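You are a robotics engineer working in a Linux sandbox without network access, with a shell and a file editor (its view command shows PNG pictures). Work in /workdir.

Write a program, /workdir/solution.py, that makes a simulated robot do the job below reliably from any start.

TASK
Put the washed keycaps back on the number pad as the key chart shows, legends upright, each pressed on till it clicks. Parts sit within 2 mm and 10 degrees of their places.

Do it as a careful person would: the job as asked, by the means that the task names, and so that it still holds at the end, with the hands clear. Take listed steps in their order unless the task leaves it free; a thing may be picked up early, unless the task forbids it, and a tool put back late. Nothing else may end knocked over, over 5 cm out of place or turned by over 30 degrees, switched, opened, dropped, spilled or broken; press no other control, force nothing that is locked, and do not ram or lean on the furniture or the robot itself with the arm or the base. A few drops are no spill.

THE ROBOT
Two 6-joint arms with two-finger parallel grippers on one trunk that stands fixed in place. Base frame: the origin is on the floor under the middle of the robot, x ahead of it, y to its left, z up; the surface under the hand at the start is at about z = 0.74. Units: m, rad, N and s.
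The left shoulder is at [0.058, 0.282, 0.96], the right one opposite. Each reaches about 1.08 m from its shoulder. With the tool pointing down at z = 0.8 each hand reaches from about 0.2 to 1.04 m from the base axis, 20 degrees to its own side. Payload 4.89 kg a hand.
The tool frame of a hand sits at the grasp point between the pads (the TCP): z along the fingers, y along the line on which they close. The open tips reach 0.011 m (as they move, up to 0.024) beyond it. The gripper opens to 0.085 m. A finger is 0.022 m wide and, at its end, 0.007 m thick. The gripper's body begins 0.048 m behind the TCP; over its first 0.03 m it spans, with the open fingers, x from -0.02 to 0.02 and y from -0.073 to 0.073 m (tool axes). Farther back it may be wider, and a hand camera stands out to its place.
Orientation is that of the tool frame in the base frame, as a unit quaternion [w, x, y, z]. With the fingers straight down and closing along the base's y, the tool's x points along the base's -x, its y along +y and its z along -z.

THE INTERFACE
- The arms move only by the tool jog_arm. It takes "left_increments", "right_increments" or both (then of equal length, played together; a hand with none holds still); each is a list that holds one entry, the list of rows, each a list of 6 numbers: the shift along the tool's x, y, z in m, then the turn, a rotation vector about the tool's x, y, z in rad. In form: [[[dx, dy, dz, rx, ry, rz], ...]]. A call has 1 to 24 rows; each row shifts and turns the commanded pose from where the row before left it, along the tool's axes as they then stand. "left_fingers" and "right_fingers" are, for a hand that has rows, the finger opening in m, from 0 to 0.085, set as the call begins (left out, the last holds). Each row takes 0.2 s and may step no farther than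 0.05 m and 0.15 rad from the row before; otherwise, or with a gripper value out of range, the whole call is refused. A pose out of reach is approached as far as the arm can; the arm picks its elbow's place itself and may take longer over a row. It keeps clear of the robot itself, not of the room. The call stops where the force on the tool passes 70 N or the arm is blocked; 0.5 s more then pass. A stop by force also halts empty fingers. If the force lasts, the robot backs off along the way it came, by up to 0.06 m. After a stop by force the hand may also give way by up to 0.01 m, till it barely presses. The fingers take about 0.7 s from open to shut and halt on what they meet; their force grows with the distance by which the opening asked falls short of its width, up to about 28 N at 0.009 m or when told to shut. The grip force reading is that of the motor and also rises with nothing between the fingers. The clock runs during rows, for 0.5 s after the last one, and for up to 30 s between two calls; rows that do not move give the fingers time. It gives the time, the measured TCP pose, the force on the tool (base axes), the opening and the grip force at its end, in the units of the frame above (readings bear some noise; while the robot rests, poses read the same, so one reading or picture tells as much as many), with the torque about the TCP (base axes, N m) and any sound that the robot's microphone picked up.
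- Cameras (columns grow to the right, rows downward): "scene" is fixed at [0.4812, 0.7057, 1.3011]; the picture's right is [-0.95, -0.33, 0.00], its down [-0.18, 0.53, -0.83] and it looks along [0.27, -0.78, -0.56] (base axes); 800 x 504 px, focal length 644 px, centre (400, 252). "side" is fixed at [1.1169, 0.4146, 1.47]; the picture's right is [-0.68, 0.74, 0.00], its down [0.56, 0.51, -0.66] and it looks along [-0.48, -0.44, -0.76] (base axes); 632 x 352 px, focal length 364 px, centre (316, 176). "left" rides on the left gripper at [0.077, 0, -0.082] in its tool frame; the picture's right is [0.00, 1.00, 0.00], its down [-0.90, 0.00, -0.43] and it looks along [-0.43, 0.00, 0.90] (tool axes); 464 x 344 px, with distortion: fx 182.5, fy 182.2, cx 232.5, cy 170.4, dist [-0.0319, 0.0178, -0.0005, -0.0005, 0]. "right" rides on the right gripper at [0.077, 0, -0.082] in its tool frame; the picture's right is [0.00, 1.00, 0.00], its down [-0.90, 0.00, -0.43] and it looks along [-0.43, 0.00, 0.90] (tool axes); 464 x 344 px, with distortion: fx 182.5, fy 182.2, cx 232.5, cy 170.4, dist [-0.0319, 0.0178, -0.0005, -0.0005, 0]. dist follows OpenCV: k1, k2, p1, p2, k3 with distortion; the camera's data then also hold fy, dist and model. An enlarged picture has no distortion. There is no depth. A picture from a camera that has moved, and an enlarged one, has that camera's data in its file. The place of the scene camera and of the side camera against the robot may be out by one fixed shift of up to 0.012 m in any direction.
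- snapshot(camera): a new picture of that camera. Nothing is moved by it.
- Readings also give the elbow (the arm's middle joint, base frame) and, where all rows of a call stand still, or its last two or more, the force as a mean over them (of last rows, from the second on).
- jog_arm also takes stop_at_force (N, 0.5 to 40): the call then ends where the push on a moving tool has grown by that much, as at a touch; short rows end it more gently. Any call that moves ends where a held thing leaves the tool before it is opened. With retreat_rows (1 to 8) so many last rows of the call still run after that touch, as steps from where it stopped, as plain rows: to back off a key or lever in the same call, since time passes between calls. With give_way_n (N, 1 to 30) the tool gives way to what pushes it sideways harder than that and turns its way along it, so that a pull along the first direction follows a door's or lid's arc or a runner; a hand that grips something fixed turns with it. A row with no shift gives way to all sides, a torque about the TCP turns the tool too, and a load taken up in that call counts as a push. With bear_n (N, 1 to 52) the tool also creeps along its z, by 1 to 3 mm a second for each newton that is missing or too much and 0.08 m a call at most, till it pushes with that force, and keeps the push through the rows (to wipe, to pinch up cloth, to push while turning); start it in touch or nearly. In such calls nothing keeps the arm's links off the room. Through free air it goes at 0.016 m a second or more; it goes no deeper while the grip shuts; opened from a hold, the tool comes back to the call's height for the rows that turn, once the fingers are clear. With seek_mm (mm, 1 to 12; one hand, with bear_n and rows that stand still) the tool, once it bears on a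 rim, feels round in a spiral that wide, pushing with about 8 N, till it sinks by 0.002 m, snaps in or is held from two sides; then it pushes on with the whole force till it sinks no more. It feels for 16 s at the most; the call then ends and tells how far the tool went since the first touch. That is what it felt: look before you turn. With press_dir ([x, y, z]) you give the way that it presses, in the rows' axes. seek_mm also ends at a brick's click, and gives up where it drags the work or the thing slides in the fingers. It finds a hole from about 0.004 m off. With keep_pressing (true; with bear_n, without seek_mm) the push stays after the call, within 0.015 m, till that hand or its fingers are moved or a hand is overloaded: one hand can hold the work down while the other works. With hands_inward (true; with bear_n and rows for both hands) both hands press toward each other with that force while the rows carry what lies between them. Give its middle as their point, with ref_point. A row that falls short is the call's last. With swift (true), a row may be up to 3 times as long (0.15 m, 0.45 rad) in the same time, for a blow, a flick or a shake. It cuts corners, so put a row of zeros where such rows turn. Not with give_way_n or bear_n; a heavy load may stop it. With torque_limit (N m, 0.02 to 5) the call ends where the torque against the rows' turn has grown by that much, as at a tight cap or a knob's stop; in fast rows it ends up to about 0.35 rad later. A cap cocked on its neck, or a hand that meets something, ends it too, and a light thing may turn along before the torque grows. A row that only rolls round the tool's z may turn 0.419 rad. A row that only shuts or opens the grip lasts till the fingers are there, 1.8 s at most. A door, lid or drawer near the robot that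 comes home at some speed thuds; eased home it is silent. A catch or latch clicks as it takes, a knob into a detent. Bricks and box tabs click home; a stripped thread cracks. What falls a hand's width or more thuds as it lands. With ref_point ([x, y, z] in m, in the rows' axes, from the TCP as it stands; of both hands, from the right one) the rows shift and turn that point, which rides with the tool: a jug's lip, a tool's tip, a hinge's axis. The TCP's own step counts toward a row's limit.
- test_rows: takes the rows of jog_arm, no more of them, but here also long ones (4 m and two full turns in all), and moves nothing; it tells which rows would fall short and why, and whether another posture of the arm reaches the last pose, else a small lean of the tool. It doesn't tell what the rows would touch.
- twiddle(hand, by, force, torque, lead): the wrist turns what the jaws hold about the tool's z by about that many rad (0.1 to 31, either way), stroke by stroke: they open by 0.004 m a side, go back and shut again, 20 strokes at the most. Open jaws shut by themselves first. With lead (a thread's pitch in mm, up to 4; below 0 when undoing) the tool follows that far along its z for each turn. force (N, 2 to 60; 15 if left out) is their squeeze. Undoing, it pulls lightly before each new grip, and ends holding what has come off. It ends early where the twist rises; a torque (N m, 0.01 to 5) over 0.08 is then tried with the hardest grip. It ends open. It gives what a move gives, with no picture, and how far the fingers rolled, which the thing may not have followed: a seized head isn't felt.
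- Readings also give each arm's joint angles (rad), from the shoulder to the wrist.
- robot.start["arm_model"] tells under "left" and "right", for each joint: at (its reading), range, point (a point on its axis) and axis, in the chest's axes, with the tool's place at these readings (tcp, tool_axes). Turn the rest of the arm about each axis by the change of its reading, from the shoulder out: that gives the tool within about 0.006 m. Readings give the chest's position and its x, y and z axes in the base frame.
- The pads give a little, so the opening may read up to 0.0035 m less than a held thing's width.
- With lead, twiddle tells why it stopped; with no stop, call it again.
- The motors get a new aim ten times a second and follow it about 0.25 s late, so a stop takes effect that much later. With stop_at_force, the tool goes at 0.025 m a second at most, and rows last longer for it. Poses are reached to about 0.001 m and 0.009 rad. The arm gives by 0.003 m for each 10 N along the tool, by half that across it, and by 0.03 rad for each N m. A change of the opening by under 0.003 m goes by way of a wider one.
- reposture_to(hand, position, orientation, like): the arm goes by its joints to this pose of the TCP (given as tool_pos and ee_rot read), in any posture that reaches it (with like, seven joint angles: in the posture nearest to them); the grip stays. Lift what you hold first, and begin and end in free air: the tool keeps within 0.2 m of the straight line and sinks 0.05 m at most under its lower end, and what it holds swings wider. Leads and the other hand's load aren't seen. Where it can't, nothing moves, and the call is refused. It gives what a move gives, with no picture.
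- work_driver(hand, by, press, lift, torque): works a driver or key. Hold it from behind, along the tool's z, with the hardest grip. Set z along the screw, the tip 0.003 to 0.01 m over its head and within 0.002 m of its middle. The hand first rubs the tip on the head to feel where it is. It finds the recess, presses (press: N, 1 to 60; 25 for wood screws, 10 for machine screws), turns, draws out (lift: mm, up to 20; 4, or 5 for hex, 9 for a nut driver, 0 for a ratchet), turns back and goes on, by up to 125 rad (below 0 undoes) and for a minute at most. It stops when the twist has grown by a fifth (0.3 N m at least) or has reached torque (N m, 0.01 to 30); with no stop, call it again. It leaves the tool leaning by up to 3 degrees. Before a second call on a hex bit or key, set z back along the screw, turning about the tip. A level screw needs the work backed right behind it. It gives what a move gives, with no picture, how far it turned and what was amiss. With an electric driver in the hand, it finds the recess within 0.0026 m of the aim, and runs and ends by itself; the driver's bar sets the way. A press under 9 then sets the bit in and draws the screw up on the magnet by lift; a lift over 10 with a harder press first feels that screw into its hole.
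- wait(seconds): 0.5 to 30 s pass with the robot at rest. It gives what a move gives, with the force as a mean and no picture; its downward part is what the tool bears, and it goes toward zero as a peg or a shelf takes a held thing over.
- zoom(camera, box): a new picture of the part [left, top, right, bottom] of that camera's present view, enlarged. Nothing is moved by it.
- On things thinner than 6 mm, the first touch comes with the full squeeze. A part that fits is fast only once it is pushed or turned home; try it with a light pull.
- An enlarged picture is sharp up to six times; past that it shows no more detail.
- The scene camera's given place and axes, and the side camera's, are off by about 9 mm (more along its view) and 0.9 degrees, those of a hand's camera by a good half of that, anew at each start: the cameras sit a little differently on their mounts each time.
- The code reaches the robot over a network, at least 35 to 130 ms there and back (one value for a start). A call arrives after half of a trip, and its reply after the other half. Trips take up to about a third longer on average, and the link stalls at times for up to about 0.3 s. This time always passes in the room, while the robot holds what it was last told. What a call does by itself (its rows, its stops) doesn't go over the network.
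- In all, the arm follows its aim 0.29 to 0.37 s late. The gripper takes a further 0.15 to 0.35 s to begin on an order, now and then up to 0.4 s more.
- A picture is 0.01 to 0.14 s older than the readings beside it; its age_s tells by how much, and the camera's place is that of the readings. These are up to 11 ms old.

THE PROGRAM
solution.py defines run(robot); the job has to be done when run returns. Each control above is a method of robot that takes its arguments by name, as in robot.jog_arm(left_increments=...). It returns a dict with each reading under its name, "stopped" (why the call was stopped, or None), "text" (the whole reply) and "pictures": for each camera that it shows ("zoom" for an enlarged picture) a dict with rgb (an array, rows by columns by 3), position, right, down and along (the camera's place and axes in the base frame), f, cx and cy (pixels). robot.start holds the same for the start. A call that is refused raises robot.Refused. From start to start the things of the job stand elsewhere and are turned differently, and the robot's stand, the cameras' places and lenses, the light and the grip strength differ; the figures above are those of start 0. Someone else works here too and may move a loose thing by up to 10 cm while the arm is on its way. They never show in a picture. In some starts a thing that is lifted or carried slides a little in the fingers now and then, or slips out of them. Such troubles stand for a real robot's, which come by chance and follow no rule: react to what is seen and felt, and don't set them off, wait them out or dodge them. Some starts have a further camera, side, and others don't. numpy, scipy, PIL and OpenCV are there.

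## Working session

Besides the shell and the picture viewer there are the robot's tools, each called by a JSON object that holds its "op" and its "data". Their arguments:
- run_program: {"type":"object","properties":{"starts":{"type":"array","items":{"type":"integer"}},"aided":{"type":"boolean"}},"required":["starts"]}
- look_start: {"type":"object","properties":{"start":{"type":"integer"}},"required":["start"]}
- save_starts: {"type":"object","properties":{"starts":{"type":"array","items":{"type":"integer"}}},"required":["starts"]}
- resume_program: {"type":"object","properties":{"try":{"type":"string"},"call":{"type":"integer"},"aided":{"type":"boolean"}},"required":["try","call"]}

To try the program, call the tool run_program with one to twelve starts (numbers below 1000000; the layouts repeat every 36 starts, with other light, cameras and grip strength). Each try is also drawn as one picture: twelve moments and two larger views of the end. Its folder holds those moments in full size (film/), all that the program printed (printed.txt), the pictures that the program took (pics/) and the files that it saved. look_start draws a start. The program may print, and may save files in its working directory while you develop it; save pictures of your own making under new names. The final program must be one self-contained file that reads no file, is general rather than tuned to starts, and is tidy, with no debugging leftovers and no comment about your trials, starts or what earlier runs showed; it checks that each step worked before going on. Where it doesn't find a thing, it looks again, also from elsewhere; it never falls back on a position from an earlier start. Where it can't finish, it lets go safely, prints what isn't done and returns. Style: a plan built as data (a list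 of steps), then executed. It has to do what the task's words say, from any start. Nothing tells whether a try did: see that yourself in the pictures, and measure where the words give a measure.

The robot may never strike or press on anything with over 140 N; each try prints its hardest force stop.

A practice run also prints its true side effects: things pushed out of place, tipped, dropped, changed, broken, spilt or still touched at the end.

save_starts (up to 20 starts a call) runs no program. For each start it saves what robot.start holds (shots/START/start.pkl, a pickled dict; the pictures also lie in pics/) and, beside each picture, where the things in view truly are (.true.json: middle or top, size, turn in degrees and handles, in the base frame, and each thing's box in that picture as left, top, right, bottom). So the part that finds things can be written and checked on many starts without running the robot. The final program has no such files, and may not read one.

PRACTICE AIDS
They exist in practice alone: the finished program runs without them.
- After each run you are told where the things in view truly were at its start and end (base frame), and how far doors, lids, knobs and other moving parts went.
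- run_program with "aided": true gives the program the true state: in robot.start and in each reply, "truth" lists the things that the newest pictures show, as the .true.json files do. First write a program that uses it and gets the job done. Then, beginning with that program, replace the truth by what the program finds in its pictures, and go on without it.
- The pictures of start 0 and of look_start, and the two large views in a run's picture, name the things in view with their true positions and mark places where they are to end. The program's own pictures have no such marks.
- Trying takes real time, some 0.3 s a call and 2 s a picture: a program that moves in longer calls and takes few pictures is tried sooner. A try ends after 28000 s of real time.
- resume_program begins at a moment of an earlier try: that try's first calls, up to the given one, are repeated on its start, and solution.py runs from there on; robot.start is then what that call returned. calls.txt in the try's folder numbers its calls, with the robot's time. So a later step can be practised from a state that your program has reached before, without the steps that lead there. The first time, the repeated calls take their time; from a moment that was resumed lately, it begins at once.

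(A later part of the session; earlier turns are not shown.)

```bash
                    match = match_stems(view, middle)
                    if match:
                        bench.pad = bench.pad if self.hands or sightings else match[0]
                        sightings.append((view, *match[1:]))
            if len(sightings) >= 5:
                error, pad, miss = fit_mount(sightings, bench.pad, bool(self.hands))
                if miss < 1.5:
                    bench.pad, hand.mount = pad, hand.mount @ error
                    solids = [block.corners(bench.table, 0.02) for block in bench.pad_blocks()]
                    round_pad = [hues(view)[cover(view, solids) == 0] for view, _, _ in sightings]
                    hand.table_hue = np.median(np.concatenate(round_pad), axis=0)
                    self.hands.append(hand)
        if not self.hands:
            raise Trouble("no hand camera could be calibrated")

    def survey(self):
        for x, y in SURVEY[::-1]:
            self.scan(self.bench.pad.apply([x, y, 0]))
        self.pad_picture = self.hands[0], self.look_at_pad(self.hands[0])

    def make_ready(self, name):
        """Finds a cap and sees to it that it stands upright where a hand can take it to its stem."""
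        for _ in range(6):
            cap = self.locate(name)
            if cap.name and self.planner(cap).grip_for_stem():
                return
            self.shift(cap, name)
        raise Trouble("the cap does not come to stand upright within reach")

    def check_way_up(self, name):
        """Tells which way up a look-alike legend is, from two views across the corners of its cap."""
        cap = self.bench.find(name)
        hand = self.nearest_hand(cap.middle)
        corner = heading(cap.pose.R[:, 0]) + np.pi / 4 - hand.outward(cap.middle)
        yaw = np.pi / 2 + wrap(4 * corner) / 4
        views = []
        for angle in (yaw, yaw - np.pi):
            view = self.look_closely(hand, cap.pose.p, 0.025 + cap.half.max(),
                                     [(0.172, angle, 0), (0.172, angle - np.sign(angle) * np.pi / 2, 0)])
            if view:
                cap = self.confirm(view, cap)
                views.append(view)
        self.bench.note(right_way_up(views, cap))

    def take(self, name):
        cap = self.bench.find(name)
        grip = self.planner(cap).grip_for_stem()
        if grip is None:
            raise Trouble("no grip takes the cap to its stem")
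        self.grasp(cap, grip)

    def put_on_stem(self, name):
        """Turns the cap upright beside the pad, lowers it over its stem and lets it slide on."""
        hand, bench = self.active, self.bench
        seat, level = bench.seat(name), bench.table + CARRY
        over = (seat @ self.load.pose.inverse()).at_height(level)
        away = hand.aim.p - bench.pad.p
        beside = Pose(bench.pad.p + away * min(0.125 / norm(away), 1), over.R).at_height(level)
        self.travel(hand, *[beside] * int(hand.reaches(beside)), over)
        score, cap = find_legend(hand.look(hand.pose.p, 0.04), hand.pose @ self.load.pose, [name], 0.004, 0)
        if score < 0.7 or not cap.pose.is_near(hand.pose @ self.load.pose, 0.0018, 0.1):
            raise Trouble("the cap has moved in the fingers")
        goal = over.shifted(hand.pose.p - cap.pose.p + seat.p - over.p)
        hand.heard = ""
        stopped = hand.move(goal.at_height(seat.p[2] + 0.0007 + FINGER_HALF * abs(goal.R[2, 0])),
                            step=0.004, stop_at_force=6)
        if stopped:
            raise Trouble(stopped)
        hand.move(fingers=hand.width + 0.006, rest=1)
        self.load, bench.last_place[name] = None, seat.p
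        self.rise(hand)
        if not self.sits_on_stem(hand.look(seat.p, 0.04), name):
            raise Trouble("the cap does not sit on its stem")

    def press(self, name):
        """Presses on a cap with shut fingers, harder and harder, till it clicks."""
        hand, touch = self.planner(named_cap(name, self.bench.seat(name))).pressing()
        self.travel(self.use(hand), touch.shifted(Z * 0.008), fingers=0)
        for depth in (0.003, 0.006, 0.009):
            hand.move(touch.shifted(-Z * depth), step=0.004, rest=2)
            if "snap" in hand.heard:
                self.bench.seated.add(name)
                break
        hand.heard, self.on_stem = "", None
        if name not in self.bench.seated:
            raise Trouble("the cap did not click")

    def inspect(self, name=None):
        """Checks that every cap pressed so far is in its place, and keeps the picture."""
        view = self.look_at_pad(self.active)
        wrong = {name for name in self.bench.seated if not self.sits_on_stem(view, name)
                 and not self.sits_on_stem(self.active.look(self.bench.seat(name).p, 0.04), name)}
        if wrong:
            self.bench.seated -= wrong
            raise Trouble("not in place: " + ", ".join(sorted(wrong)))
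        self.pad_picture = self.active, view

    def withdraw(self):
        for hand in self.arms:
            self.park(hand)


SETTING_UP = ("find_pad", "calibrate", "survey")
ATTEMPTS, ATTEMPTS_IN_A_ROW = 9, 3


def make_plan(job, done, failures):
    """The steps that are still to do, as (action, arguments). A cap that keeps failing goes to the back."""
    plan = [(action, ()) for action in SETTING_UP if action not in done]
    names = [name for name in CHART if name not in job.bench.seated and failures[name] < ATTEMPTS]
    for name in sorted(names, key=lambda name: (name != job.on_stem, failures[name] // ATTEMPTS_IN_A_ROW)):
        actions = ["make_ready", *["check_way_up"] * (name in LOOK_ALIKE), "take", "put_on_stem"]
        plan += [(action, (name,)) for action in actions * (name != job.on_stem) + ["press", "inspect"]]
    if any(failures[action] >= ATTEMPTS_IN_A_ROW for action in SETTING_UP):
        plan = []
    return plan + [("withdraw", ())] * (failures["withdraw"] < ATTEMPTS_IN_A_ROW)


def run(robot):
    job, done, failures = Job(robot), set(), Counter()
    plan = make_plan(job, done, failures)
    while plan:
        action, arguments = plan.pop(0)
        try:
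            getattr(job, action)(*arguments)
            done.add(action)
        except (Trouble, robot.Refused) as trouble:
            print(action, *arguments, "did not work:", trouble)
            failures[arguments[0] if arguments else action] += 1
            job.recover(*arguments or [None])
            plan = make_plan(job, done, failures)
    left = [name for name in CHART if name not in job.bench.seated]
    print("Not done, these caps are not clicked on: " + ", ".join(left) if left else "All keycaps are clicked on.")
EOF
python3 - <<'EOF'
s=open('/workdir/src/core.py').read()
s=s.replace('''import itertools
from dataclasses import dataclass
''','''"""Puts the keycaps back on the number pad: finds each by its legend, sets it on its stem and presses it home."""
import itertools
from collections import Counter
from contextlib import suppress
from dataclasses import dataclass, replace
from operator import itemgetter
''')
s=s.replace("X, Y, Z = np.eye(3)\n","X, Y, Z = np.eye(3)\nFIRST = itemgetter(0)\n")
s=s.replace('''@dataclass
class Pose:''','''def lean_of(axes):
    """The angle between a frame's z and the vertical."""
    return np.arccos(np.clip(axes[2, 2], -1, 1))


def disc(radius):
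    return cv2.getStructuringElement(cv2.MORPH_ELLIPSE, (2 * radius + 1,) * 2)


@dataclass
class Pose:''')
s=s.replace('''        self.size = np.array(self.rgb.shape[1::-1])
''','''        self.size = np.array(self.rgb.shape[1::-1])
        self.grey = np.float32(self.rgb[..., :2].mean(-1))
''')
s=s.replace('''    def rays(self''','''    def shows(self, points):
        pixels = self.project(points)
        return ((pixels > 3) & (pixels < self.size - 4)).all(-1)

    def rays(self''')
s=s.replace('''        astray = not self.pose.is_near(self.aim, 0.003, 0.02) and norm(self.force) < 3
        if self.reading["stopped"] or astray:
            self.aim = self.pose
''','''        free = norm(self.force) < 2.5
        if self.reading["stopped"] or (free and not self.pose.is_near(self.aim, 0.004, 0.03)):
            self.aim = self.pose
        elif free and rest:
            miss = self.aim.inverse() @ self.pose
            self.aim = self.aim @ Pose(miss.p * 0.25, turn(turn_vector(miss.R) * 0.25))
''')
s=s.replace("def vantage(self, point, distance, yaw=0.0, lean=0.0, sway=0.0, ahead=0.25, aside=0.0):","def vantage(self, point, distance, yaw, ahead, aside=0.0, lean=0.0, sway=0.0):")
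open('/workdir/src/core.py','w').write(s)
EOF
cat > my/build.sh <<'EOF'
cd /workdir; (cat src/core.py; echo; echo; cat src/legends.py src/caps.py src/bench.py src/job.py) > src/main.py; cat src/main.py src/dbg.py $1 > solution.py; python3 -c "import solution"
EOF
cat > src/dbg.py <<'EOF'


import pickle, time, sys, copy
np.set_printoptions(suppress=True, linewidth=200, precision=4)
_run = run
NAMES = dict(zip("num lock,divide,times,minus,one,two,three,four,five,six,seven,eight,nine,plus,enter,zero".split(","), "Num / x - 1 2 3 4 5 6 7 8 9 + Enter 0".split()))
class Spy:
    def __init__(s, robot):
        s.r = robot; s.start = robot.start; s.Refused = robot.Refused; s.log = []; s.n = 0; s.truth = {}; s.note(robot.start); s.extra = {}; s.last = robot.start; s.tag = ''; s.job = None
    def note(s, r):
        for t in r.get('truth') or []:
            s.truth[NAMES.get(t['name'].replace(' keycap', ''), 'Del' if 'keycap' in t['name'] else t['name'])] = dict(t, n=s.n)
    def __getattr__(s, name):
        def call(**k):
            r = getattr(s.r, name)(**k); s.n += 1; s.note(r)
            if name == 'zoom':
                f = sys._getframe(1); st = []
                while f and len(st) < 12: st.append(f.f_code.co_name); f = f.f_back
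                pic = dict(r['pictures']['zoom']); pic['rgb'] = cv2.imencode('.png', pic['rgb'])[1]
                h = sys._getframe(1).f_locals.get('self'); cp = (h.plain.pose.p, h.plain.pose.R) if isinstance(h, Hand) else None
                b = s.job.bench
                state = dict(pad=b.pad and (b.pad.p, b.pad.R), seated=set(b.seated), loose=[(c.size, c.pose.p, c.pose.R, c.name, c.rough) for c in b.loose], hue=getattr(h, 'table_hue', None))
                s.log.append(dict(pose=cp, n=s.n, cam=k['camera'], pic=pic, truth=dict(s.truth), stack=st, tag=s.tag, state=state, reading={a: b for a, b in s.last.items() if a.startswith(('left', 'right', 'clock'))}))
            elif 'clock' in r:
                s.last = r
                ex = [l for l in r['text'].split('\n') if not l.startswith(('left_', 'right_', 'clock', 'chest', 'left joints', 'right joints'))]
                if ex and (ex != ['heard: snap'] or sys._getframe(2).f_code.co_name != 'press'): print('   >> call', s.n, r['clock'], ' | '.join(ex)[:260], np.array(r[s.job.active.side + '_tool_pos']) if s.job.active else '')
            return r
        return call
def run(robot):
    global SPY
    SPY = Spy(robot); t = time.time()
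    try: _run(SPY)
    finally:
        if SPY.job: SPY.extra.update(bare=SPY.job.bench.bare, mounts={h.side: (h.mount.p, h.mount.R, h.table_hue) for h in SPY.job.hands})
        pickle.dump(dict(log=SPY.log, extra=SPY.extra), open('log.pkl', 'wb')); print('real', round(time.time() - t), 'cpu', round(time.process_time()))
def say(cap, name=None):
    if cap is None: return 'None'
    t = SPY.truth.get(cap.name or name)
    text = '%s%s at %s lean %.0f' % (cap.name, ' rough %s' % (cap.half * 2e3).round() if cap.rough else '', cap.middle.round(3), np.degrees(lean_of(cap.pose.R)))
    if t: text += ' | true-est %s yaw %.0f tilt %s' % (((t['centre'] - cap.middle) * 1e3).round(1), np.degrees(wrap(np.radians(t['yaw']) - heading(cap.pose.R[:, 0]))), t['tilt'])
    return text
def spy_on(owner, name, after):
    old = getattr(owner, name) if owner else globals()[name]
    def new(*a, **k):
        r = old(*a, **k); text = after(r, *a)
        if text: print('  ', SPY.n, name, text)
        return r
    setattr(owner, name, new) if owner else globals().__setitem__(name, new)
def _init(r, job, robot): SPY.job = job
spy_on(Job, '__init__', _init)
spy_on(None, 'fit_mount', lambda r, s, *a: '%d views pad %s miss %.2f' % (len(s), r[1].p, r[2]))
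spy_on(Job, 'survey', lambda r, job: 'missing %s' % job.bench.missing)
spy_on(Job, 'scan', lambda r, job, p: r and 'unread %s' % np.round(r, 3).tolist())
spy_on(Job, 'examine', lambda r, job, p: say(r, SPY.tag))
spy_on(Job, 'fallen_on_pad', lambda r, job: r and say(r, SPY.tag))
spy_on(None, 'fit_outline', lambda r, p, size, att, floor: len(p) > 1 and r[0] < 0.0006 and 'miss %.2f %d views %s' % (r[0] * 1e3, len(p), say(r[1], SPY.tag)))
spy_on(Job, 'grasp', lambda r, job, cap, grip: '%s cost %.1f tilt %.2f w %.4f held %s %s' % (grip.hand.side, grip.cost, np.arcsin(grip.hand.pose.R[2, 0]), grip.hand.width, (job.load.pose.p * 1e3).round(1), say(replace(job.load, pose=grip.hand.pose @ job.load.pose), SPY.tag)))
spy_on(Job, 'release', lambda r, job, goal: 'at %s tilt %.2f' % (goal.p.round(3), np.arcsin(goal.R[2, 0])))
spy_on(None, 'right_way_up', lambda r, views, cap: '%d views, turned %.0f, %s' % (len(views), np.degrees(heading(cap.pose.R.T @ r.pose.R[:, 0])), [(int(np.angle(o, deg=True).round()), float(round(m * 1e3, 2))) for v in views for o, m in margins(v, r)]))
def _legend(r, view, pose, names, slack, sweep):
    f = sys._getframe(2); who = f.f_code.co_name; up = f.f_back.f_code.co_name
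    d = pose.inverse() @ r[1].pose; a = np.degrees(heading(d.R[:, 0]))
    odd = r[0] < (0.8 if who == 'put_on_stem' else 0.9) or norm(d.p) > 0.0012 or abs(a) > 3.5
    if who == 'sits_on_stem' and names[0] != SPY.tag and r[0] > 0.8: return
    if odd or who == 'examine': return '%s/%s %s %.2f shift %s yaw %.0f w %.4f' % (up, who, r[1].name, r[0], (SPY.job.active.pose.R.T @ pose.R @ d.p * 1e3).round(1), a, SPY.job.active.width) + (say(named_cap(r[1].name, pose)).partition('|')[2])
spy_on(None, 'find_legend', _legend)
_ready = Job.make_ready
def make_ready(job, name):
    SPY.tag = name
    return _ready(job, name)
Job.make_ready = make_ready
EOF
sh my/build.sh && python3 - <<'EOF'
import sys;sys.path.insert(0,'/workdir/my')
from ld import *
for n in '8 0 / 6 1 3'.split():
    ink=np.pad(np.rot90(INKS[n],2),20)
    print(n,[(m,round(cv2.matchTemplate(ink,INKS[m],cv2.TM_CCOEFF_NORMED).max().item(),3)) for m in INKS if cv2.matchTemplate(ink,INKS[m],cv2.TM_CCOEFF_NORMED).max()>0.75])
class R: start=pickle.load(open('/workdir/shots/0/start.pkl','rb'))
h=Hand(R(),'left');print(h.length,h.wrist_link,h.span,h.offset)
EOF
```

```text
8 [('8', 0.936), ('9', 0.786), ('5', 0.774), ('2', 0.756), ('3', 0.854), ('0', 0.842)]
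0 [('8', 0.842), ('9', 0.776), ('5', 0.759), ('6', 0.777), ('0', 0.999)]
/ [('/', 0.999)]
6 [('9', 0.773), ('6', 0.757), ('0', 0.777)]
1 [('1', 0.807)]
3 [('8', 0.854), ('3', 0.758)]
0.2659 0.09999821999999997 0.8169863243801244 -0.13400607999999997
```

```bash
cd /workdir && wc -l src/*.py && cat src/core.py
```

```text
   223 src/bench.py
   218 src/caps.py
   324 src/core.py
    72 src/dbg.py
    40 src/exp1.py
    14 src/exp1b.py
    42 src/exp2.py
    28 src/exp3.py
    18 src/exp4.py
    19 src/exp5.py
   418 src/job.py
    73 src/legends.py
  1258 src/main.py
  2747 total
"""Puts the keycaps back on the number pad: finds each by its legend, sets it on its stem and presses it home."""
import itertools
from collections import Counter
from contextlib import suppress
from dataclasses import dataclass, replace
from operator import itemgetter

import cv2
import numpy as np
from scipy.optimize import least_squares
from scipy.spatial.transform import Rotation

# The key chart: legend -> (column, row, width, depth) in key pitches, row 0 farthest from the user.
CHART = {
    "Num": (0, 0, 1, 1), "/": (1, 0, 1, 1), "x": (2, 0, 1, 1), "-": (3, 0, 1, 1),
    "7": (0, 1, 1, 1), "8": (1, 1, 1, 1), "9": (2, 1, 1, 1), "+": (3, 1.5, 1, 2),
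    "4": (0, 2, 1, 1), "5": (1, 2, 1, 1), "6": (2, 2, 1, 1),
    "1": (0, 3, 1, 1), "2": (1, 3, 1, 1), "3": (2, 3, 1, 1), "Enter": (3, 3.5, 1, 2),
    "0": (0.5, 4, 2, 1), "Del": (2, 4, 1, 1),
}
PITCH = 0.01905
TABLE_Z = 0.74
STEM_MIDDLE = 0.0275
TIP = 0.024
OPEN = 0.085
X, Y, Z = np.eye(3)
FIRST = itemgetter(0)
DOWN = np.diag([-1.0, 1.0, -1.0])
KEYS = np.array([[(c - 1.5) * PITCH, (2 - r) * PITCH, 0] for c, r, _, _ in CHART.values()])


class Trouble(Exception):
    """A step did not work."""


def turn(vector):
    return cv2.Rodrigues(np.asarray(vector, float))[0]


def turn_vector(matrix):
    return Rotation.from_matrix(matrix).as_rotvec()


def wrap(angle):
    return (angle + np.pi) % (2 * np.pi) - np.pi


def norm(vectors):
    return np.linalg.norm(vectors, axis=-1)


def heading(vector):
    return np.arctan2(vector[1], vector[0])


def lean_of(axes):
    """The angle between a frame's z and the vertical."""
    return np.arccos(np.clip(axes[2, 2], -1, 1))


def disc(radius):
    return cv2.getStructuringElement(cv2.MORPH_ELLIPSE, (2 * radius + 1,) * 2)


@dataclass
class Pose:
    p: np.ndarray
    R: np.ndarray

    def __matmul__(self, other):
        return Pose(self.p + self.R @ other.p, self.R @ other.R)

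    def inverse(self):
        return Pose(-self.R.T @ self.p, self.R.T)

    def apply(self, points):
        return np.asarray(points) @ self.R.T + self.p

    def shifted(self, by):
        return Pose(self.p + by, self.R)

    def at_height(self, z):
        return Pose(np.array([self.p[0], self.p[1], z]), self.R)

    def spun(self, angle):
        return Pose(self.p, self.R @ turn(Z * angle))

    def is_near(self, other, distance, angle):
        return norm(self.p - other.p) < distance and norm(turn_vector(self.R.T @ other.R)) < angle


def pose_of(numbers):
    return Pose(np.array(numbers[:3], float), turn(numbers[3:6]))


TCP = Pose(-Z * TIP, np.eye(3))


class View:
    """A picture with its pinhole camera."""

    def __init__(self, picture, pose=None):
        axes = np.column_stack([picture["right"], picture["down"], picture["along"]])
        self.pose = pose or Pose(np.array(picture["position"]), turn(turn_vector(axes)))
        self.rgb, self.f = np.ascontiguousarray(picture["rgb"]), picture["f"]
        self.centre = np.array([picture["cx"], picture["cy"]]) - 0.5
        self.size = np.array(self.rgb.shape[1::-1])
        self.grey = np.float32(self.rgb[..., :2].mean(-1))

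    def project(self, points, pose=None):
        pose = pose or self.pose
        local = (np.asarray(points) - pose.p) @ pose.R
        return local[..., :2] / np.maximum(local[..., 2:], 1e-3) * self.f + self.centre

    def shows(self, points):
        pixels = self.project(points)
        return ((pixels > 3) & (pixels < self.size - 4)).all(-1)

    def rays(self, pixels):
        flat = (np.asarray(pixels, float) - self.centre) / self.f
        return np.concatenate([flat, np.ones_like(flat[..., :1])], -1) @ self.pose.R.T

    def on_level(self, pixels, z):
        rays = self.rays(pixels)
        return self.pose.p + rays * (z - self.pose.p[2]) / np.minimum(rays[..., 2:], -1e-3)

    def sample(self, points, image=None):
        pixels = self.project(points).astype(np.float32)
        return cv2.remap(self.rgb if image is None else image, pixels, None, cv2.INTER_LINEAR)

    def scale(self, point):
        """Pixels per metre at a point."""
        return self.f / ((point - self.pose.p) @ self.pose.R[:, 2])


def plane_grid(pose, half_x, half_y, step):
    """Points of a pose's x-y plane, laid out like a picture with y upward."""
    xs, ys = (np.arange(-round(h / step), round(h / step) + 1) * step for h in (half_x, half_y))
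    gx, gy = np.meshgrid(xs, -ys)
    return pose.apply(np.dstack([gx, gy, np.zeros_like(gx)]))


def zoom_box(view, point, span):
    """The box of a camera's plain view that shows `span` metres round a point."""
    height = np.clip(span * view.scale(point), view.size[1] / 6, view.size[1])
    half = view.size * height / view.size[1] / 2
    middle = np.clip(view.project(point), half, view.size - half)
    return [int(round(v)) for v in (*(middle - half), *(middle + half))]


def stem_pixels(view, near):
    """Middles of the red spots that are of a stem's size."""
    rgb = view.rgb.astype(np.float32)
    red = rgb[..., 0] - 1.55 * rgb[..., 1:].max(-1) > 6
    _, _, stats, middles = cv2.connectedComponentsWithStats(red.astype(np.uint8))
    area = stats[:, 4] / view.scale(near) ** 2
    whole = (stats[:, :2] > 1).all(1) & (stats[:, :2] + stats[:, 2:4] < view.size - 1).all(1)
    return middles[whole & (area > 5e-6) & (area < 45e-6)]


def match_stems(view, near):
    """Lays the chart's pattern on the stems in a view: (pad pose, key indices, their pixels) or None."""
    pixels = stem_pixels(view, near)
    if not 14 <= len(pixels) <= 40:
        return None
    spots = view.on_level(pixels, TABLE_Z + STEM_MIDDLE) @ [1, 1j, 0]
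    keys = KEYS @ [1, 1j, 0]
    steps = (spots[:, None] - spots).ravel()
    steps = steps[abs(abs(steps) / PITCH - 1) < 0.09]
    spin = np.exp(1j * np.angle((steps ** 4).sum()) / 4)
    spin *= np.median(abs(steps)) / PITCH if len(steps) else 1
    trials = [(keys - key) * spin * 1j ** k + spot for k in range(4) for spot in spots for key in keys[4:7]]
    gaps = abs(np.array(trials)[:, :, None] - spots)
    best = np.minimum(gaps.min(2), 0.005).sum(1).argmin()
    found = np.flatnonzero(gaps[best].min(1) < 0.0045)
    if len(found) < 15:
        return None
    nearest = gaps[best].argmin(1)[found]
    spin, middle = np.polyfit(keys[found], spots[nearest], 1)
    pad = Pose(np.array([middle.real, middle.imag, TABLE_Z]), turn(Z * np.angle(spin)))
    return pad, found, pixels[nearest]


def pad_guesses(view, count=3):
    """Places in a view where small red specks crowd on a dark ground."""
    grid = plane_grid(Pose(np.array([0.7, 0, TABLE_Z + STEM_MIDDLE]), np.eye(3)), 0.5, 0.9, 0.002)
    rgb = view.sample(grid).astype(np.float32)
    redness = np.log((rgb[..., 0] + 10) / (rgb[..., 1] + 10))
    specks = cv2.morphologyEx(redness, cv2.MORPH_TOPHAT, np.ones((7, 7))) > 0.2
    dark = cv2.blur(rgb[..., 1], (9, 9)) < 0.8 * np.median(view.rgb[..., 1])
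    crowd = cv2.blur(cv2.dilate((specks & dark).astype(np.float32), np.ones((7, 7))), (41, 41))
    for _ in range(count):
        place = grid[np.unravel_index(crowd.argmax(), crowd.shape)]
        if crowd.max() > 0.1:
            yield place
        crowd[norm(grid - place) < 0.1] = 0


class Hand:
    """One arm with its gripper and camera. Its poses are those of the point between the fingertips."""

    def __init__(self, robot, side):
        self.robot, self.side, self.reading = robot, side, robot.start
        self.aim = self.pose
        self.plain = View(robot.start["pictures"][side])
        self.mount = self.pose.inverse() @ self.plain.pose
        self.table_hue = None
        self.heard = ""
        model = robot.start["arm_model"][side]
        points = np.array(model["point"]) + robot.start["chest position"]
        across = np.array(model["axis"][1])
        self.shoulder = points[0]
        self.offset = (points[6] - points[0]) @ across
        self.span = sum(norm(np.cross(points[b] - points[a], across)) for a, b in ((1, 3), (3, 4)))
        self.wrist_link = abs((points[6] - points[5]) @ model["axis"][5])
        self.length = (self.pose.p - points[5]) @ self.pose.R[:, 2]
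        self.roll_limit = model["range"][6][1]

    @property
    def pose(self):
        w, *xyz = self.reading[self.side + "_ee_rot"]
        axes = Rotation.from_quat([*xyz, w]).as_matrix()
        return Pose(self.reading[self.side + "_tool_pos"] + axes[:, 2] * TIP, axes)

    @property
    def width(self):
        return self.reading[self.side + "_width"]

    @property
    def force(self):
        return np.array(self.reading.get(self.side + "_mean force", self.reading[self.side + "_force"]))

    def posture(self, pose):
        """For a pose: the arm's length to spare, the heading of the arm and the wrist's roll."""
        tool = pose.R[:, 2]
        wrist = pose.p - tool * self.length - self.shoulder
        pan = heading(wrist) - np.arcsin(np.clip(self.offset / norm(wrist[:2]), -1, 1))
        across = np.array([-np.sin(pan), np.cos(pan), 0])
        link = np.cross(tool, across)
        link /= norm(link)
        spare = self.span - norm(wrist - link * self.wrist_link - across * self.offset)
        return spare, pan, np.arctan2(-link @ pose.R[:, 1], -link @ pose.R[:, 0])

    def reaches(self, pose, margin=0.008):
        spare, _, roll = self.posture(pose)
        return margin < spare < 0.55 and abs(roll) < self.roll_limit - 0.12

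    def outward(self, point):
        """The heading of the arm when its hand hangs over a point."""
        return self.posture(Pose(point, DOWN))[1]

    def _angles(self, pose):
        """The tool's lean and its yaw, unwrapped as the wrist has to turn."""
        axis = np.cross(-Z, pose.R[:, 2])
        lean = axis / max(norm(axis), 1e-9) * np.arccos(np.clip(-pose.R[2, 2], -1, 1))
        yaw = heading(turn(-lean) @ -pose.R[:, 0])
        _, pan, roll = self.posture(pose)
        return np.array([lean[0], lean[1], pan + roll + wrap(yaw - pan - roll)])

    def _rows_to(self, goal, step):
        """The rows that take the aim to a goal, rounded as the robot rounds them."""
        start, first, last = self.aim.p, self._angles(self.aim), self._angles(goal)
        swing = norm(last[:2] - first[:2]) + abs(last[2] - first[2])
        count = int(max(norm(goal.p - start) / step, swing / 0.14)) + 1
        for share in np.arange(1, count + 1) / count:
            angles = first + (last - first) * share
            pose = Pose(start + (goal.p - start) * share, turn(angles * [1, 1, 0]) @ turn(angles * Z) @ DOWN)
            change = (self.aim @ TCP).inverse() @ pose @ TCP
            row = np.round([*change.p, *turn_vector(change.R)], 4).tolist()
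            self.aim = self.aim @ TCP @ pose_of(row) @ TCP.inverse()
            yield row

    def move(self, *goals, fingers=None, step=0.035, rest=0, **options):
        """Goes straight from goal to goal; tells why it was stopped, if it was."""
        rows = [row for goal in goals for row in self._rows_to(goal, step)] + [[0.0] * 6] * rest
        if fingers is not None:
            options[self.side + "_fingers"] = float(np.clip(fingers, 0, OPEN))
        for first in range(0, len(rows), 24):
            try:
                self.reading = self.robot.jog_arm(**{self.side + "_increments": [rows[first:first + 24]]}, **options)
            except self.robot.Refused as refusal:
                self.reading = {**self.reading, "stopped": str(refusal), "text": ""}
            self.heard += " ".join(line for line in self.reading["text"].splitlines() if line.startswith("heard"))
            if self.reading["stopped"]:
                break
        free = norm(self.force) < 2.5
        if self.reading["stopped"] or (free and not self.pose.is_near(self.aim, 0.004, 0.03)):
            self.aim = self.pose
        elif free and rest:
            miss = self.aim.inverse() @ self.pose
            self.aim = self.aim @ Pose(miss.p * 0.25, turn(turn_vector(miss.R) * 0.25))
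        return self.reading["stopped"]

    def look(self, point, span):
        """An enlarged picture that shows `span` metres round a point."""
        self.plain.pose = self.pose @ self.mount
        reply = self.robot.zoom(camera=self.side, box=zoom_box(self.plain, point, span))
        return View(reply["pictures"]["zoom"], self.plain.pose)

    def vantage(self, point, distance, yaw, ahead, aside=0.0, lean=0.0, sway=0.0):
        """A reachable pose whose camera has a point at that distance, `ahead` rad off its axis, away from the fingers."""
        out = turn(Z * self.outward(point))
        sight = self.mount.apply(distance * turn(X * ahead) @ turn(Y * aside) @ Z)
        for more in np.arange(0, 0.8, 0.05):
            axes = out @ turn(-Y * (lean + more)) @ turn(X * sway) @ turn(Z * yaw) @ DOWN
            pose = Pose(point - axes @ sight, axes)
            if self.reaches(pose):
                return pose
        return None


def fit_mount(sightings, pad, pad_known):
    """The camera's error on its mount, and the pad's pose, from stems seen from several sides."""
    def unpack(x):
        return pose_of(x[:6]), pad if pad_known else pad @ pose_of([*x[6:9], 0, 0, x[9]])

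    def misses(x):
        error, place = unpack(x)
        stems = place.apply(KEYS + Z * STEM_MIDDLE)
        return np.concatenate([(view.project(stems[keys], view.pose @ error) - pixels).ravel()
                               for view, keys, pixels in sightings])

    fit = least_squares(misses, np.zeros(6 if pad_known else 10), x_scale=1e-3, loss="soft_l1")
    return *unpack(fit.x), np.median(abs(fit.fun))
```

```bash
cd /workdir && cut -c1-200 src/legends.py | head -60; cat src/caps.py
```

```text
# Outlines of the printed legends as "x,y" in 0.05 mm from the middle of a cap's top; ";" parts the loops.
LEGENDS = {
    "Num":
        "-36,19 -37,-20 -33,-31 -28,-36 -18,-37 -9,-35 -1,-28 2,-36 12,-36 13,19 0,19 -1,-18 -6,-25 -15,-27 "
        "-20,-25 -23,-20 -24,19; 30,19 30,-34 31,-36 43,-34 44,2 48,9 52,11 59,10 63,3 65,-36 74,-36 77,-34 77,-1"
        " 80,7 86,11 93,10 97,3 98,-35 110,-35 110,8 103,19 89,21 77,11 69,19 64,21 54,20 45,12 40,20; -115,37 "
        "-115,-35 -105,-36 -103,-34 -104,16 -102,18 -71,-35 -54,-36 -53,36 -63,37 -66,35 -65,-14 -67,-17 -98,36",
    "/":
        "25,80 6,80 2,77 -27,-75 -25,-78 -5,-78 -2,-76 26,77",
    "x":
        "-49,73 -65,54 -22,8 -67,-36 -67,-39 -47,-56 -1,-12 43,-56 46,-56 63,-37 20,9 64,53 64,56 45,73 -1,30 "
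        "-44,73",
    "-":
        "-71,44 -72,21 -70,18 66,17 68,20 68,43 66,45 -69,46",
    "7":
        "49,79 -55,78 -55,57 -53,55 19,55 22,53 -6,10 -21,-20 -30,-49 -33,-72 -32,-76 -2,-76 1,-47 9,-20 25,13 "
        "51,55 51,76",
    "8":
        "-14,-9 -7,-7 7,-8 20,-17 23,-29 22,-42 19,-50 11,-57 1,-59 -11,-58 -23,-49 -26,-36 -25,-23 -20,-13; "
        "-9,57 8,56 17,48 19,38 18,25 14,18 7,14 -11,14 -21,24 -23,32 -21,47 -17,53; -3,77 -22,75 -33,71 -42,64 "
        "-49,53 -52,41 -49,23 -42,13 -28,5 -27,2 -42,-5 -49,-13 -54,-23 -55,-37 -51,-55 -39,-69 -23,-76 0,-78 "
        "20,-76 39,-66 49,-53 52,-32 50,-19 44,-9 23,3 40,14 47,26 48,45 44,57 37,66 25,73",
    "9":
        "-61,-103 -61,-116 -59,-119 55,-119 58,-116 58,-103 56,-100 -58,-100; -6,55 2,54 10,50 16,42 19,29 19,17 "
        "16,9 9,2 -2,-1 -10,-1 -17,3 -24,11 -27,24 -26,36 -22,46 -16,52; 0,77 -24,75 -42,65 -52,50 -56,30 -55,14 "
        "-51,1 -43,-11 -34,-18 -21,-22 -6,-22 8,-18 19,-8 22,-10 17,-39 11,-48 4,-54 -3,-56 -15,-54 -27,-41 "
        "-52,-45 -47,-59 -37,-70 -26,-76 -9,-78 15,-75 33,-62 44,-42 50,-7 48,30 39,55 33,64 23,72",
    "+":
        "-13,79 -16,75 -16,25 -68,24 -69,-2 -67,-5 -17,-5 -15,-58 11,-59 13,-56 14,-5 65,-4 67,21 63,24 15,25 "
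        "13,27 12,78",
    "4":
        "11,48 13,44 12,-22 7,-24 -33,-23 -33,-17; 9,78 -59,-21 -60,-43 -52,-45 10,-45 12,-49 12,-77 37,-78 "
        "40,-76 40,-48 43,-45 60,-45 62,-27 59,-24 44,-24 40,-20 41,77",
    "5":
        "44,79 -45,77 -50,-6 -25,-7 -8,3 6,3 19,-4 26,-21 25,-34 21,-44 15,-50 6,-54 -5,-55 -14,-52 -28,-36 "
        "-53,-39 -54,-42 -47,-58 -33,-70 -9,-77 17,-75 36,-66 50,-50 55,-33 55,-18 50,1 41,14 28,22 15,25 -3,25 "
        "-18,17 -21,20 -18,57 45,58 46,75",
    "6":
        "-60,-102 -60,-113 -57,-117 56,-117 59,-115 59,-102 56,-99 -57,-99; -6,0 3,0 12,-3 18,-9 22,-17 21,-40 "
        "17,-47 7,-54 -3,-55 -12,-52 -18,-46 -23,-35 -24,-20 -22,-12 -16,-5; -6,78 -16,76 -28,70 -36,63 -44,51 "
        "-52,24 -54,-14 -48,-44 -38,-61 -20,-74 6,-77 18,-75 30,-70 44,-56 51,-36 49,-8 44,3 37,11 19,20 5,21 "
        "-6,19 -25,7 -27,13 -23,34 -16,48 -3,56 11,54 21,42 44,45 46,49 39,63 28,73 12,78",
    "1":
        "-11,78 -48,53 -49,33 -45,32 -14,51 -10,50 -10,-54 -14,-57 -49,-57 -50,-76 -48,-78 55,-78 55,-57 22,-57 "
        "19,-54 20,77",
    "2":
        "-31,71 -40,64 -47,54 -52,40 -50,36 -24,34 -20,45 -13,52 -5,55 5,55 13,52 18,47 21,30 18,22 8,9 -26,-21 "
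        "-46,-43 -53,-56 -53,-76 52,-78 53,-58 50,-54 -15,-54 -18,-52 -10,-39 30,-6 44,11 50,32 50,43 46,56 34,69"
        " 17,76 -12,77",
    "3":
        "-11,78 -27,74 -40,66 -50,53 -54,39 -50,37 -27,36 -20,49 -8,55 5,55 14,49 19,37 17,24 12,18 5,14 -16,12 "
        "-18,-8 -15,-10 6,-12 16,-17 22,-27 21,-43 17,-49 10,-53 -6,-55 -20,-49 -29,-33 -54,-35 -56,-39 -48,-59 "
        "-34,-71 -15,-77 14,-77 27,-73 37,-67 46,-58 50,-48 52,-32 48,-17 37,-6 19,1 20,4 36,11 43,19 47,29 48,44"
        " 42,60 30,71 14,77",
    "Enter":
        "49,9 53,13 61,13 66,8 67,1 66,-1 49,-1 47,1; 117,20 109,19 103,12 100,19 91,17 92,-30 102,-29 103,3 "
        "109,11 118,13; 57,20 47,19 40,13 35,3 35,-9 37,-20 41,-26 48,-30 58,-31 71,-28 76,-23 76,-19 68,-19 "
        "63,-23 54,-24 48,-18 47,-10 77,-9 79,-4 77,7 72,15 65,19; -13,17 -19,20 -27,20 -39,12 -42,19 -51,18 "
        "-51,-29 -40,-29 -39,3 -35,9 -30,12 -24,11 -20,5 -19,-29 -8,-29 -8,6; 13,31 11,29 8,21 2,19 0,16 1,12 7,9"
        " 7,-23 12,-30 25,-31 28,-28 28,-25 21,-23 18,-18 18,10 20,12 27,12 28,16 26,19 19,20 18,29; -114,33 "
# Legends that look the same when turned, and how far their ink lies off the middle of the face, in mm.
LOOK_ALIKE = {"/": (-0.02, 0.035), "x": (-0.025, 0.48), "-": (-0.05, 1.57), "+": (-0.04, 0.52), "0": (-0.115, 0.025)}
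INK_STEP, INK_HALF = 0.000125, 0.0065

FOOT, TAPER, HEIGHT = 0.018, 0.0015, 0.012
ON_SIDE = np.arctan2(HEIGHT, TAPER)
TUMBLED = [turn(X * ON_SIDE), turn(Y * ON_SIDE), turn(X * np.pi)]
DIRECTIONS = np.array([[np.cos(a), np.sin(a)] for a in np.arange(40) * np.pi / 20])
SIGNS = np.array(list(itertools.product((-1, 1), repeat=2)))


@dataclass
class Block:
    """An upright box that stands on the table: the pose of its top and half of its sides."""
    top: Pose
    half: np.ndarray

    def corners(self, floor, margin):
        rim = SIGNS * (self.half + margin)
        return self.top.apply([[*corner, z] for corner in rim for z in (0, floor - self.top.p[2])])


@dataclass(eq=False)
class Cap:
    """A keycap, posed by the middle of its face with y the legend's up. A rough one is known by its outline only."""
    size: tuple
    pose: Pose
    name: str = None
    rough: bool = False

    @property
    def half(self):
        return (FOOT + (np.array(self.size) - 1) * PITCH) / 2

    @property
    def middle(self):
        return self.pose.apply(-Z * HEIGHT / 2)

    def corners(self):
        foot = np.c_[SIGNS * self.half, np.full(4, -HEIGHT)]
        face = np.c_[SIGNS * (self.half - TAPER), np.zeros(4)]
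        return self.pose.apply(np.vstack([foot, face]))

    def block(self):
        """The box round the cap, with x along a level edge of its face."""
        axes = turn(Z * heading(min(self.pose.R.T[:2], key=lambda axis: abs(axis[2]))))
        reach = ((self.corners() - self.middle) @ axes).max(0)
        return Block(Pose(self.middle + Z * reach[2], axes), reach[:2])


def named_cap(name, pose):
    return Cap(CHART[name][2:], pose, name)


def rough_cap(view, pixels, floor):
    """The cap that an outline would be if it stood upright on a level."""
    (x, y), sides, angle = cv2.minAreaRect(np.float32(view.on_level(pixels, floor + HEIGHT / 2)[:, :2] * 1000))
    pose = pose_of([x / 1000, y / 1000, floor + HEIGHT, 0, 0, np.radians(angle)])
    return Cap(tuple(1 + (np.array(sides) / 1000 - FOOT) / PITCH), pose, rough=True)


def draw_legend(outline):
    fine = 5
    size = 2 * round(INK_HALF / INK_STEP) + 1
    image = np.zeros((size * fine,) * 2, np.uint8)
    loops = [np.array([point.split(",") for point in loop.split()], float) for loop in outline.split(";")]
    scale = np.array([1, -1]) * 0.00005 / INK_STEP * fine
    cv2.fillPoly(image, [np.int32(np.round(loop * scale) + size * fine // 2) for loop in loops], 1)
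    return cv2.GaussianBlur(cv2.resize(np.float32(image), (size, size), interpolation=cv2.INTER_AREA), (0, 0), 1.2)


INKS = {name: draw_legend(outline) for name, outline in LEGENDS.items()}


def ink_on(view, pose, slack):
    """The dark marks on a cap's face, seen square on."""
    face = view.sample(plane_grid(pose, INK_HALF + slack + 0.001, INK_HALF + slack + 0.001, INK_STEP), view.grey)
    face = cv2.GaussianBlur(face, (0, 0), 0.7) + 2
    ground = cv2.morphologyEx(face, cv2.MORPH_CLOSE, disc(11))
    return (1 - face / ground)[8:-8, 8:-8]


def match_legends(view, pose, names, slack):
    """For each legend, how well it fits when shifted over a face: (score, the cap that it would be)."""
    ink = ink_on(view, pose, slack)
    for name in names:
        scores = cv2.matchTemplate(ink, INKS[name], cv2.TM_CCOEFF_NORMED)
        _, score, _, (column, row) = cv2.minMaxLoc(scores)
        middle = (len(scores) - 1) / 2
        shift = np.array([column - middle, middle - row, 0]) * INK_STEP
        yield score, named_cap(name, Pose(pose.apply(shift), pose.R))


def find_legend(view, pose, names, slack, sweep):
    """The best fit of some legends near a pose, turned by up to `sweep`: (score, cap)."""
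    def best(pose, names, slack, angles):
        return max((fit for angle in angles for fit in match_legends(view, pose.spun(angle), names, slack)), key=FIRST)

    _, cap = best(pose, names, slack, np.arange(-sweep, sweep + 0.01, 0.1))
    return best(cap.pose, [cap.name], 0.0005, np.arange(-4, 5) * 0.015)


def read_legend(view, cap):
    """The legend on a cap whose outline is known: (score, the cap named and turned to suit it)."""
    readings = []
    for quarter in range(4):
        names = [name for name in CHART if CHART[name][2:] == tuple(np.roll(cap.size, quarter))]
        fits = match_legends(view, cap.pose.spun(quarter * np.pi / 2), names, 0.0015)
        readings += [(score - 40 * norm(read.pose.p - cap.pose.p), read) for score, read in fits]
    return max(readings, key=FIRST)


def margins(view, cap):
    """For each edge of a face that is turned away from the camera: its direction, and how much nearer the ink is."""
    ink = ink_on(view, cap.pose, 0)
    points = plane_grid(cap.pose, INK_HALF, INK_HALF, INK_STEP).reshape(-1, 3)
    middle = Pose(np.average(points, 0, np.clip(ink / ink.max() - 0.25, 0, 0.5).ravel()), cap.pose.R)
    for quarter in range(4):
        edge = middle.spun(quarter * np.pi / 2)
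        edge = edge.shifted(edge.R[:, 1] * (cap.half[1 - quarter % 2] - TAPER))
        _, beyond, above = edge.inverse().apply(view.pose.p)
        slant = np.arctan2(-beyond, above)
        if slant > 0.14:
            rounding = 0.00006 + 0.00065 * slant
            strip = plane_grid(edge.shifted(-edge.R[:, 1] * rounding), 0.005, 0.0022, 0.00005)
            rise = np.diff(view.sample(strip, view.grey).mean(1))
            places = np.arange(len(rise))
            weights = np.maximum(rise - 0.3 * rise.max(), 1e-6) * (abs(places - rise.argmax()) < 10)
            yield 1j ** (quarter + 1), (np.average(places, weights=weights) - places.mean()) * 0.00005


def right_way_up(views, cap):
    """A cap with a look-alike legend, turned so that its ink lies off the middle as it is printed."""
    offset = complex(*LOOK_ALIKE[cap.name]) / 1000
    edges = [edge for view in views for edge in margins(view, cap)]
    spin = min((1, 1j, -1, -1j) if cap.name == "x" else (1, -1),
               key=lambda spin: sum(abs((offset * spin / outward).real - nearer) ** 1.5 for outward, nearer in edges))
    shift = offset * (1 - spin)
    return named_cap(cap.name, cap.pose @ pose_of([shift.real, shift.imag, 0, 0, 0, np.angle(spin)]))


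def hues(view):
    """For each pixel: how warm and how green it is, whatever its brightness."""
    logs = np.log(cv2.GaussianBlur(np.float32(view.rgb), (0, 0), 1.2) + 8)
    return logs @ np.float32([[1, -0.5], [0, 1], [-1, -0.5]])


def hues_against_table(view, table_hue):
    hue = hues(view)
    like = abs(hue - table_hue).max(-1) < 0.06
    return hue - (np.median(hue[like], axis=0) if like.mean() > 0.05 else table_hue)


def changes(before, now, z):
    """The pixels of a view that differ from an earlier view from the same place."""
    pixels = np.dstack(np.meshgrid(*map(np.arange, now.size)))
    points = now.on_level(pixels, z)
    old, new = (np.log(cv2.GaussianBlur(np.float32(rgb), (0, 0), 1) + 25) for rgb in (before.sample(points), now.rgb))
    new -= np.median(new - old, axis=(0, 1))
    brighter, darker = new - cv2.dilate(old, disc(1)), cv2.erode(old, disc(1)) - new
    changed = (np.maximum(brighter, darker * 0.5).max(-1) > 0.15) & before.shows(points)
    return cv2.morphologyEx(np.uint8(changed), cv2.MORPH_CLOSE, disc(8))


def cover(view, solids):
    """The pixels that convex solids, given by their corners, cover."""
    mask = np.zeros(view.rgb.shape[:2], np.uint8)
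    for corners in solids:
        if ((corners - view.pose.p) @ view.pose.R[:, 2]).min() > 0.01:
            cv2.fillConvexPoly(mask, cv2.convexHull(np.int32(np.round(view.project(corners)))), 1)
    return mask


@dataclass
class Patch:
    """An outline in a view, the cap that it roughly is, and which of its pixels border on something else."""
    view: View
    pixels: np.ndarray
    cut: np.ndarray
    cap: Cap


def patches_of(view, mask, hidden, floor):
    """The whole patches of a mask that are about as large as a cap."""
    mask = cv2.morphologyEx(np.uint8(mask) & (1 - hidden), cv2.MORPH_OPEN, disc(2))
    border = cv2.dilate(hidden, disc(2))
    for contour in cv2.findContours(mask, cv2.RETR_EXTERNAL, cv2.CHAIN_APPROX_NONE)[0]:
        pixels = contour[:, 0]
        cap = rough_cap(view, pixels, floor)
        whole = (pixels > 0).all() and (pixels < view.size - 1).all()
        if whole and 0.0045 < cap.half.min() < 0.021 and cap.half.max() < 0.031:
            yield Patch(view, pixels, border[pixels[:, 1], pixels[:, 0]] > 0, cap)


def fit_outline(patches, size, attitude, floor):
    """The cap resting on a level in a given attitude that suits its outlines best: (miss in m, cap)."""
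    shape = Cap(size, Pose(np.zeros(3), attitude))
    lift = -np.array([*shape.middle[:2], shape.corners()[:, 2].min()])
    corners, near = shape.corners() + lift, patches[0].cap.middle
    reaches = [patch.pixels @ DIRECTIONS.T for patch in patches]
    extents = np.array([reach.max(0) for reach in reaches])
    at_border = np.array([reach[patch.cut].max(0, initial=-1e4) for reach, patch in zip(reaches, patches)]) > extents - 1
    scales = np.array([[patch.view.scale(near)] for patch in patches])

    def place(x):
        return pose_of([x[0], x[1], floor, 0, 0, x[2]])

    def misses(x):
        points = place(x).apply(corners)
        over = ([(patch.view.project(points) @ DIRECTIONS.T).max(0) for patch in patches] - extents) / scales - 0.0002
        return np.where(at_border & (over > 0), over * 0.05, over).ravel()

    starts = [[*near[:2], yaw] for yaw in np.arange(24) * np.pi / 12]
    costs = np.array([norm(misses(start)) for start in starts])
    dips = np.flatnonzero((costs <= np.roll(costs, 1)) & (costs <= np.roll(costs, -1)))
    fit = min((least_squares(misses, starts[i], x_scale=[1e-3, 1e-3, 0.1], loss="cauchy", f_scale=0.0004,
                             gtol=None, max_nfev=25) for i in sorted(dips, key=costs.item)[:4]), key=lambda f: f.cost)
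    return abs(fit.fun).mean(), Cap(size, place(fit.x) @ Pose(lift, attitude))
```

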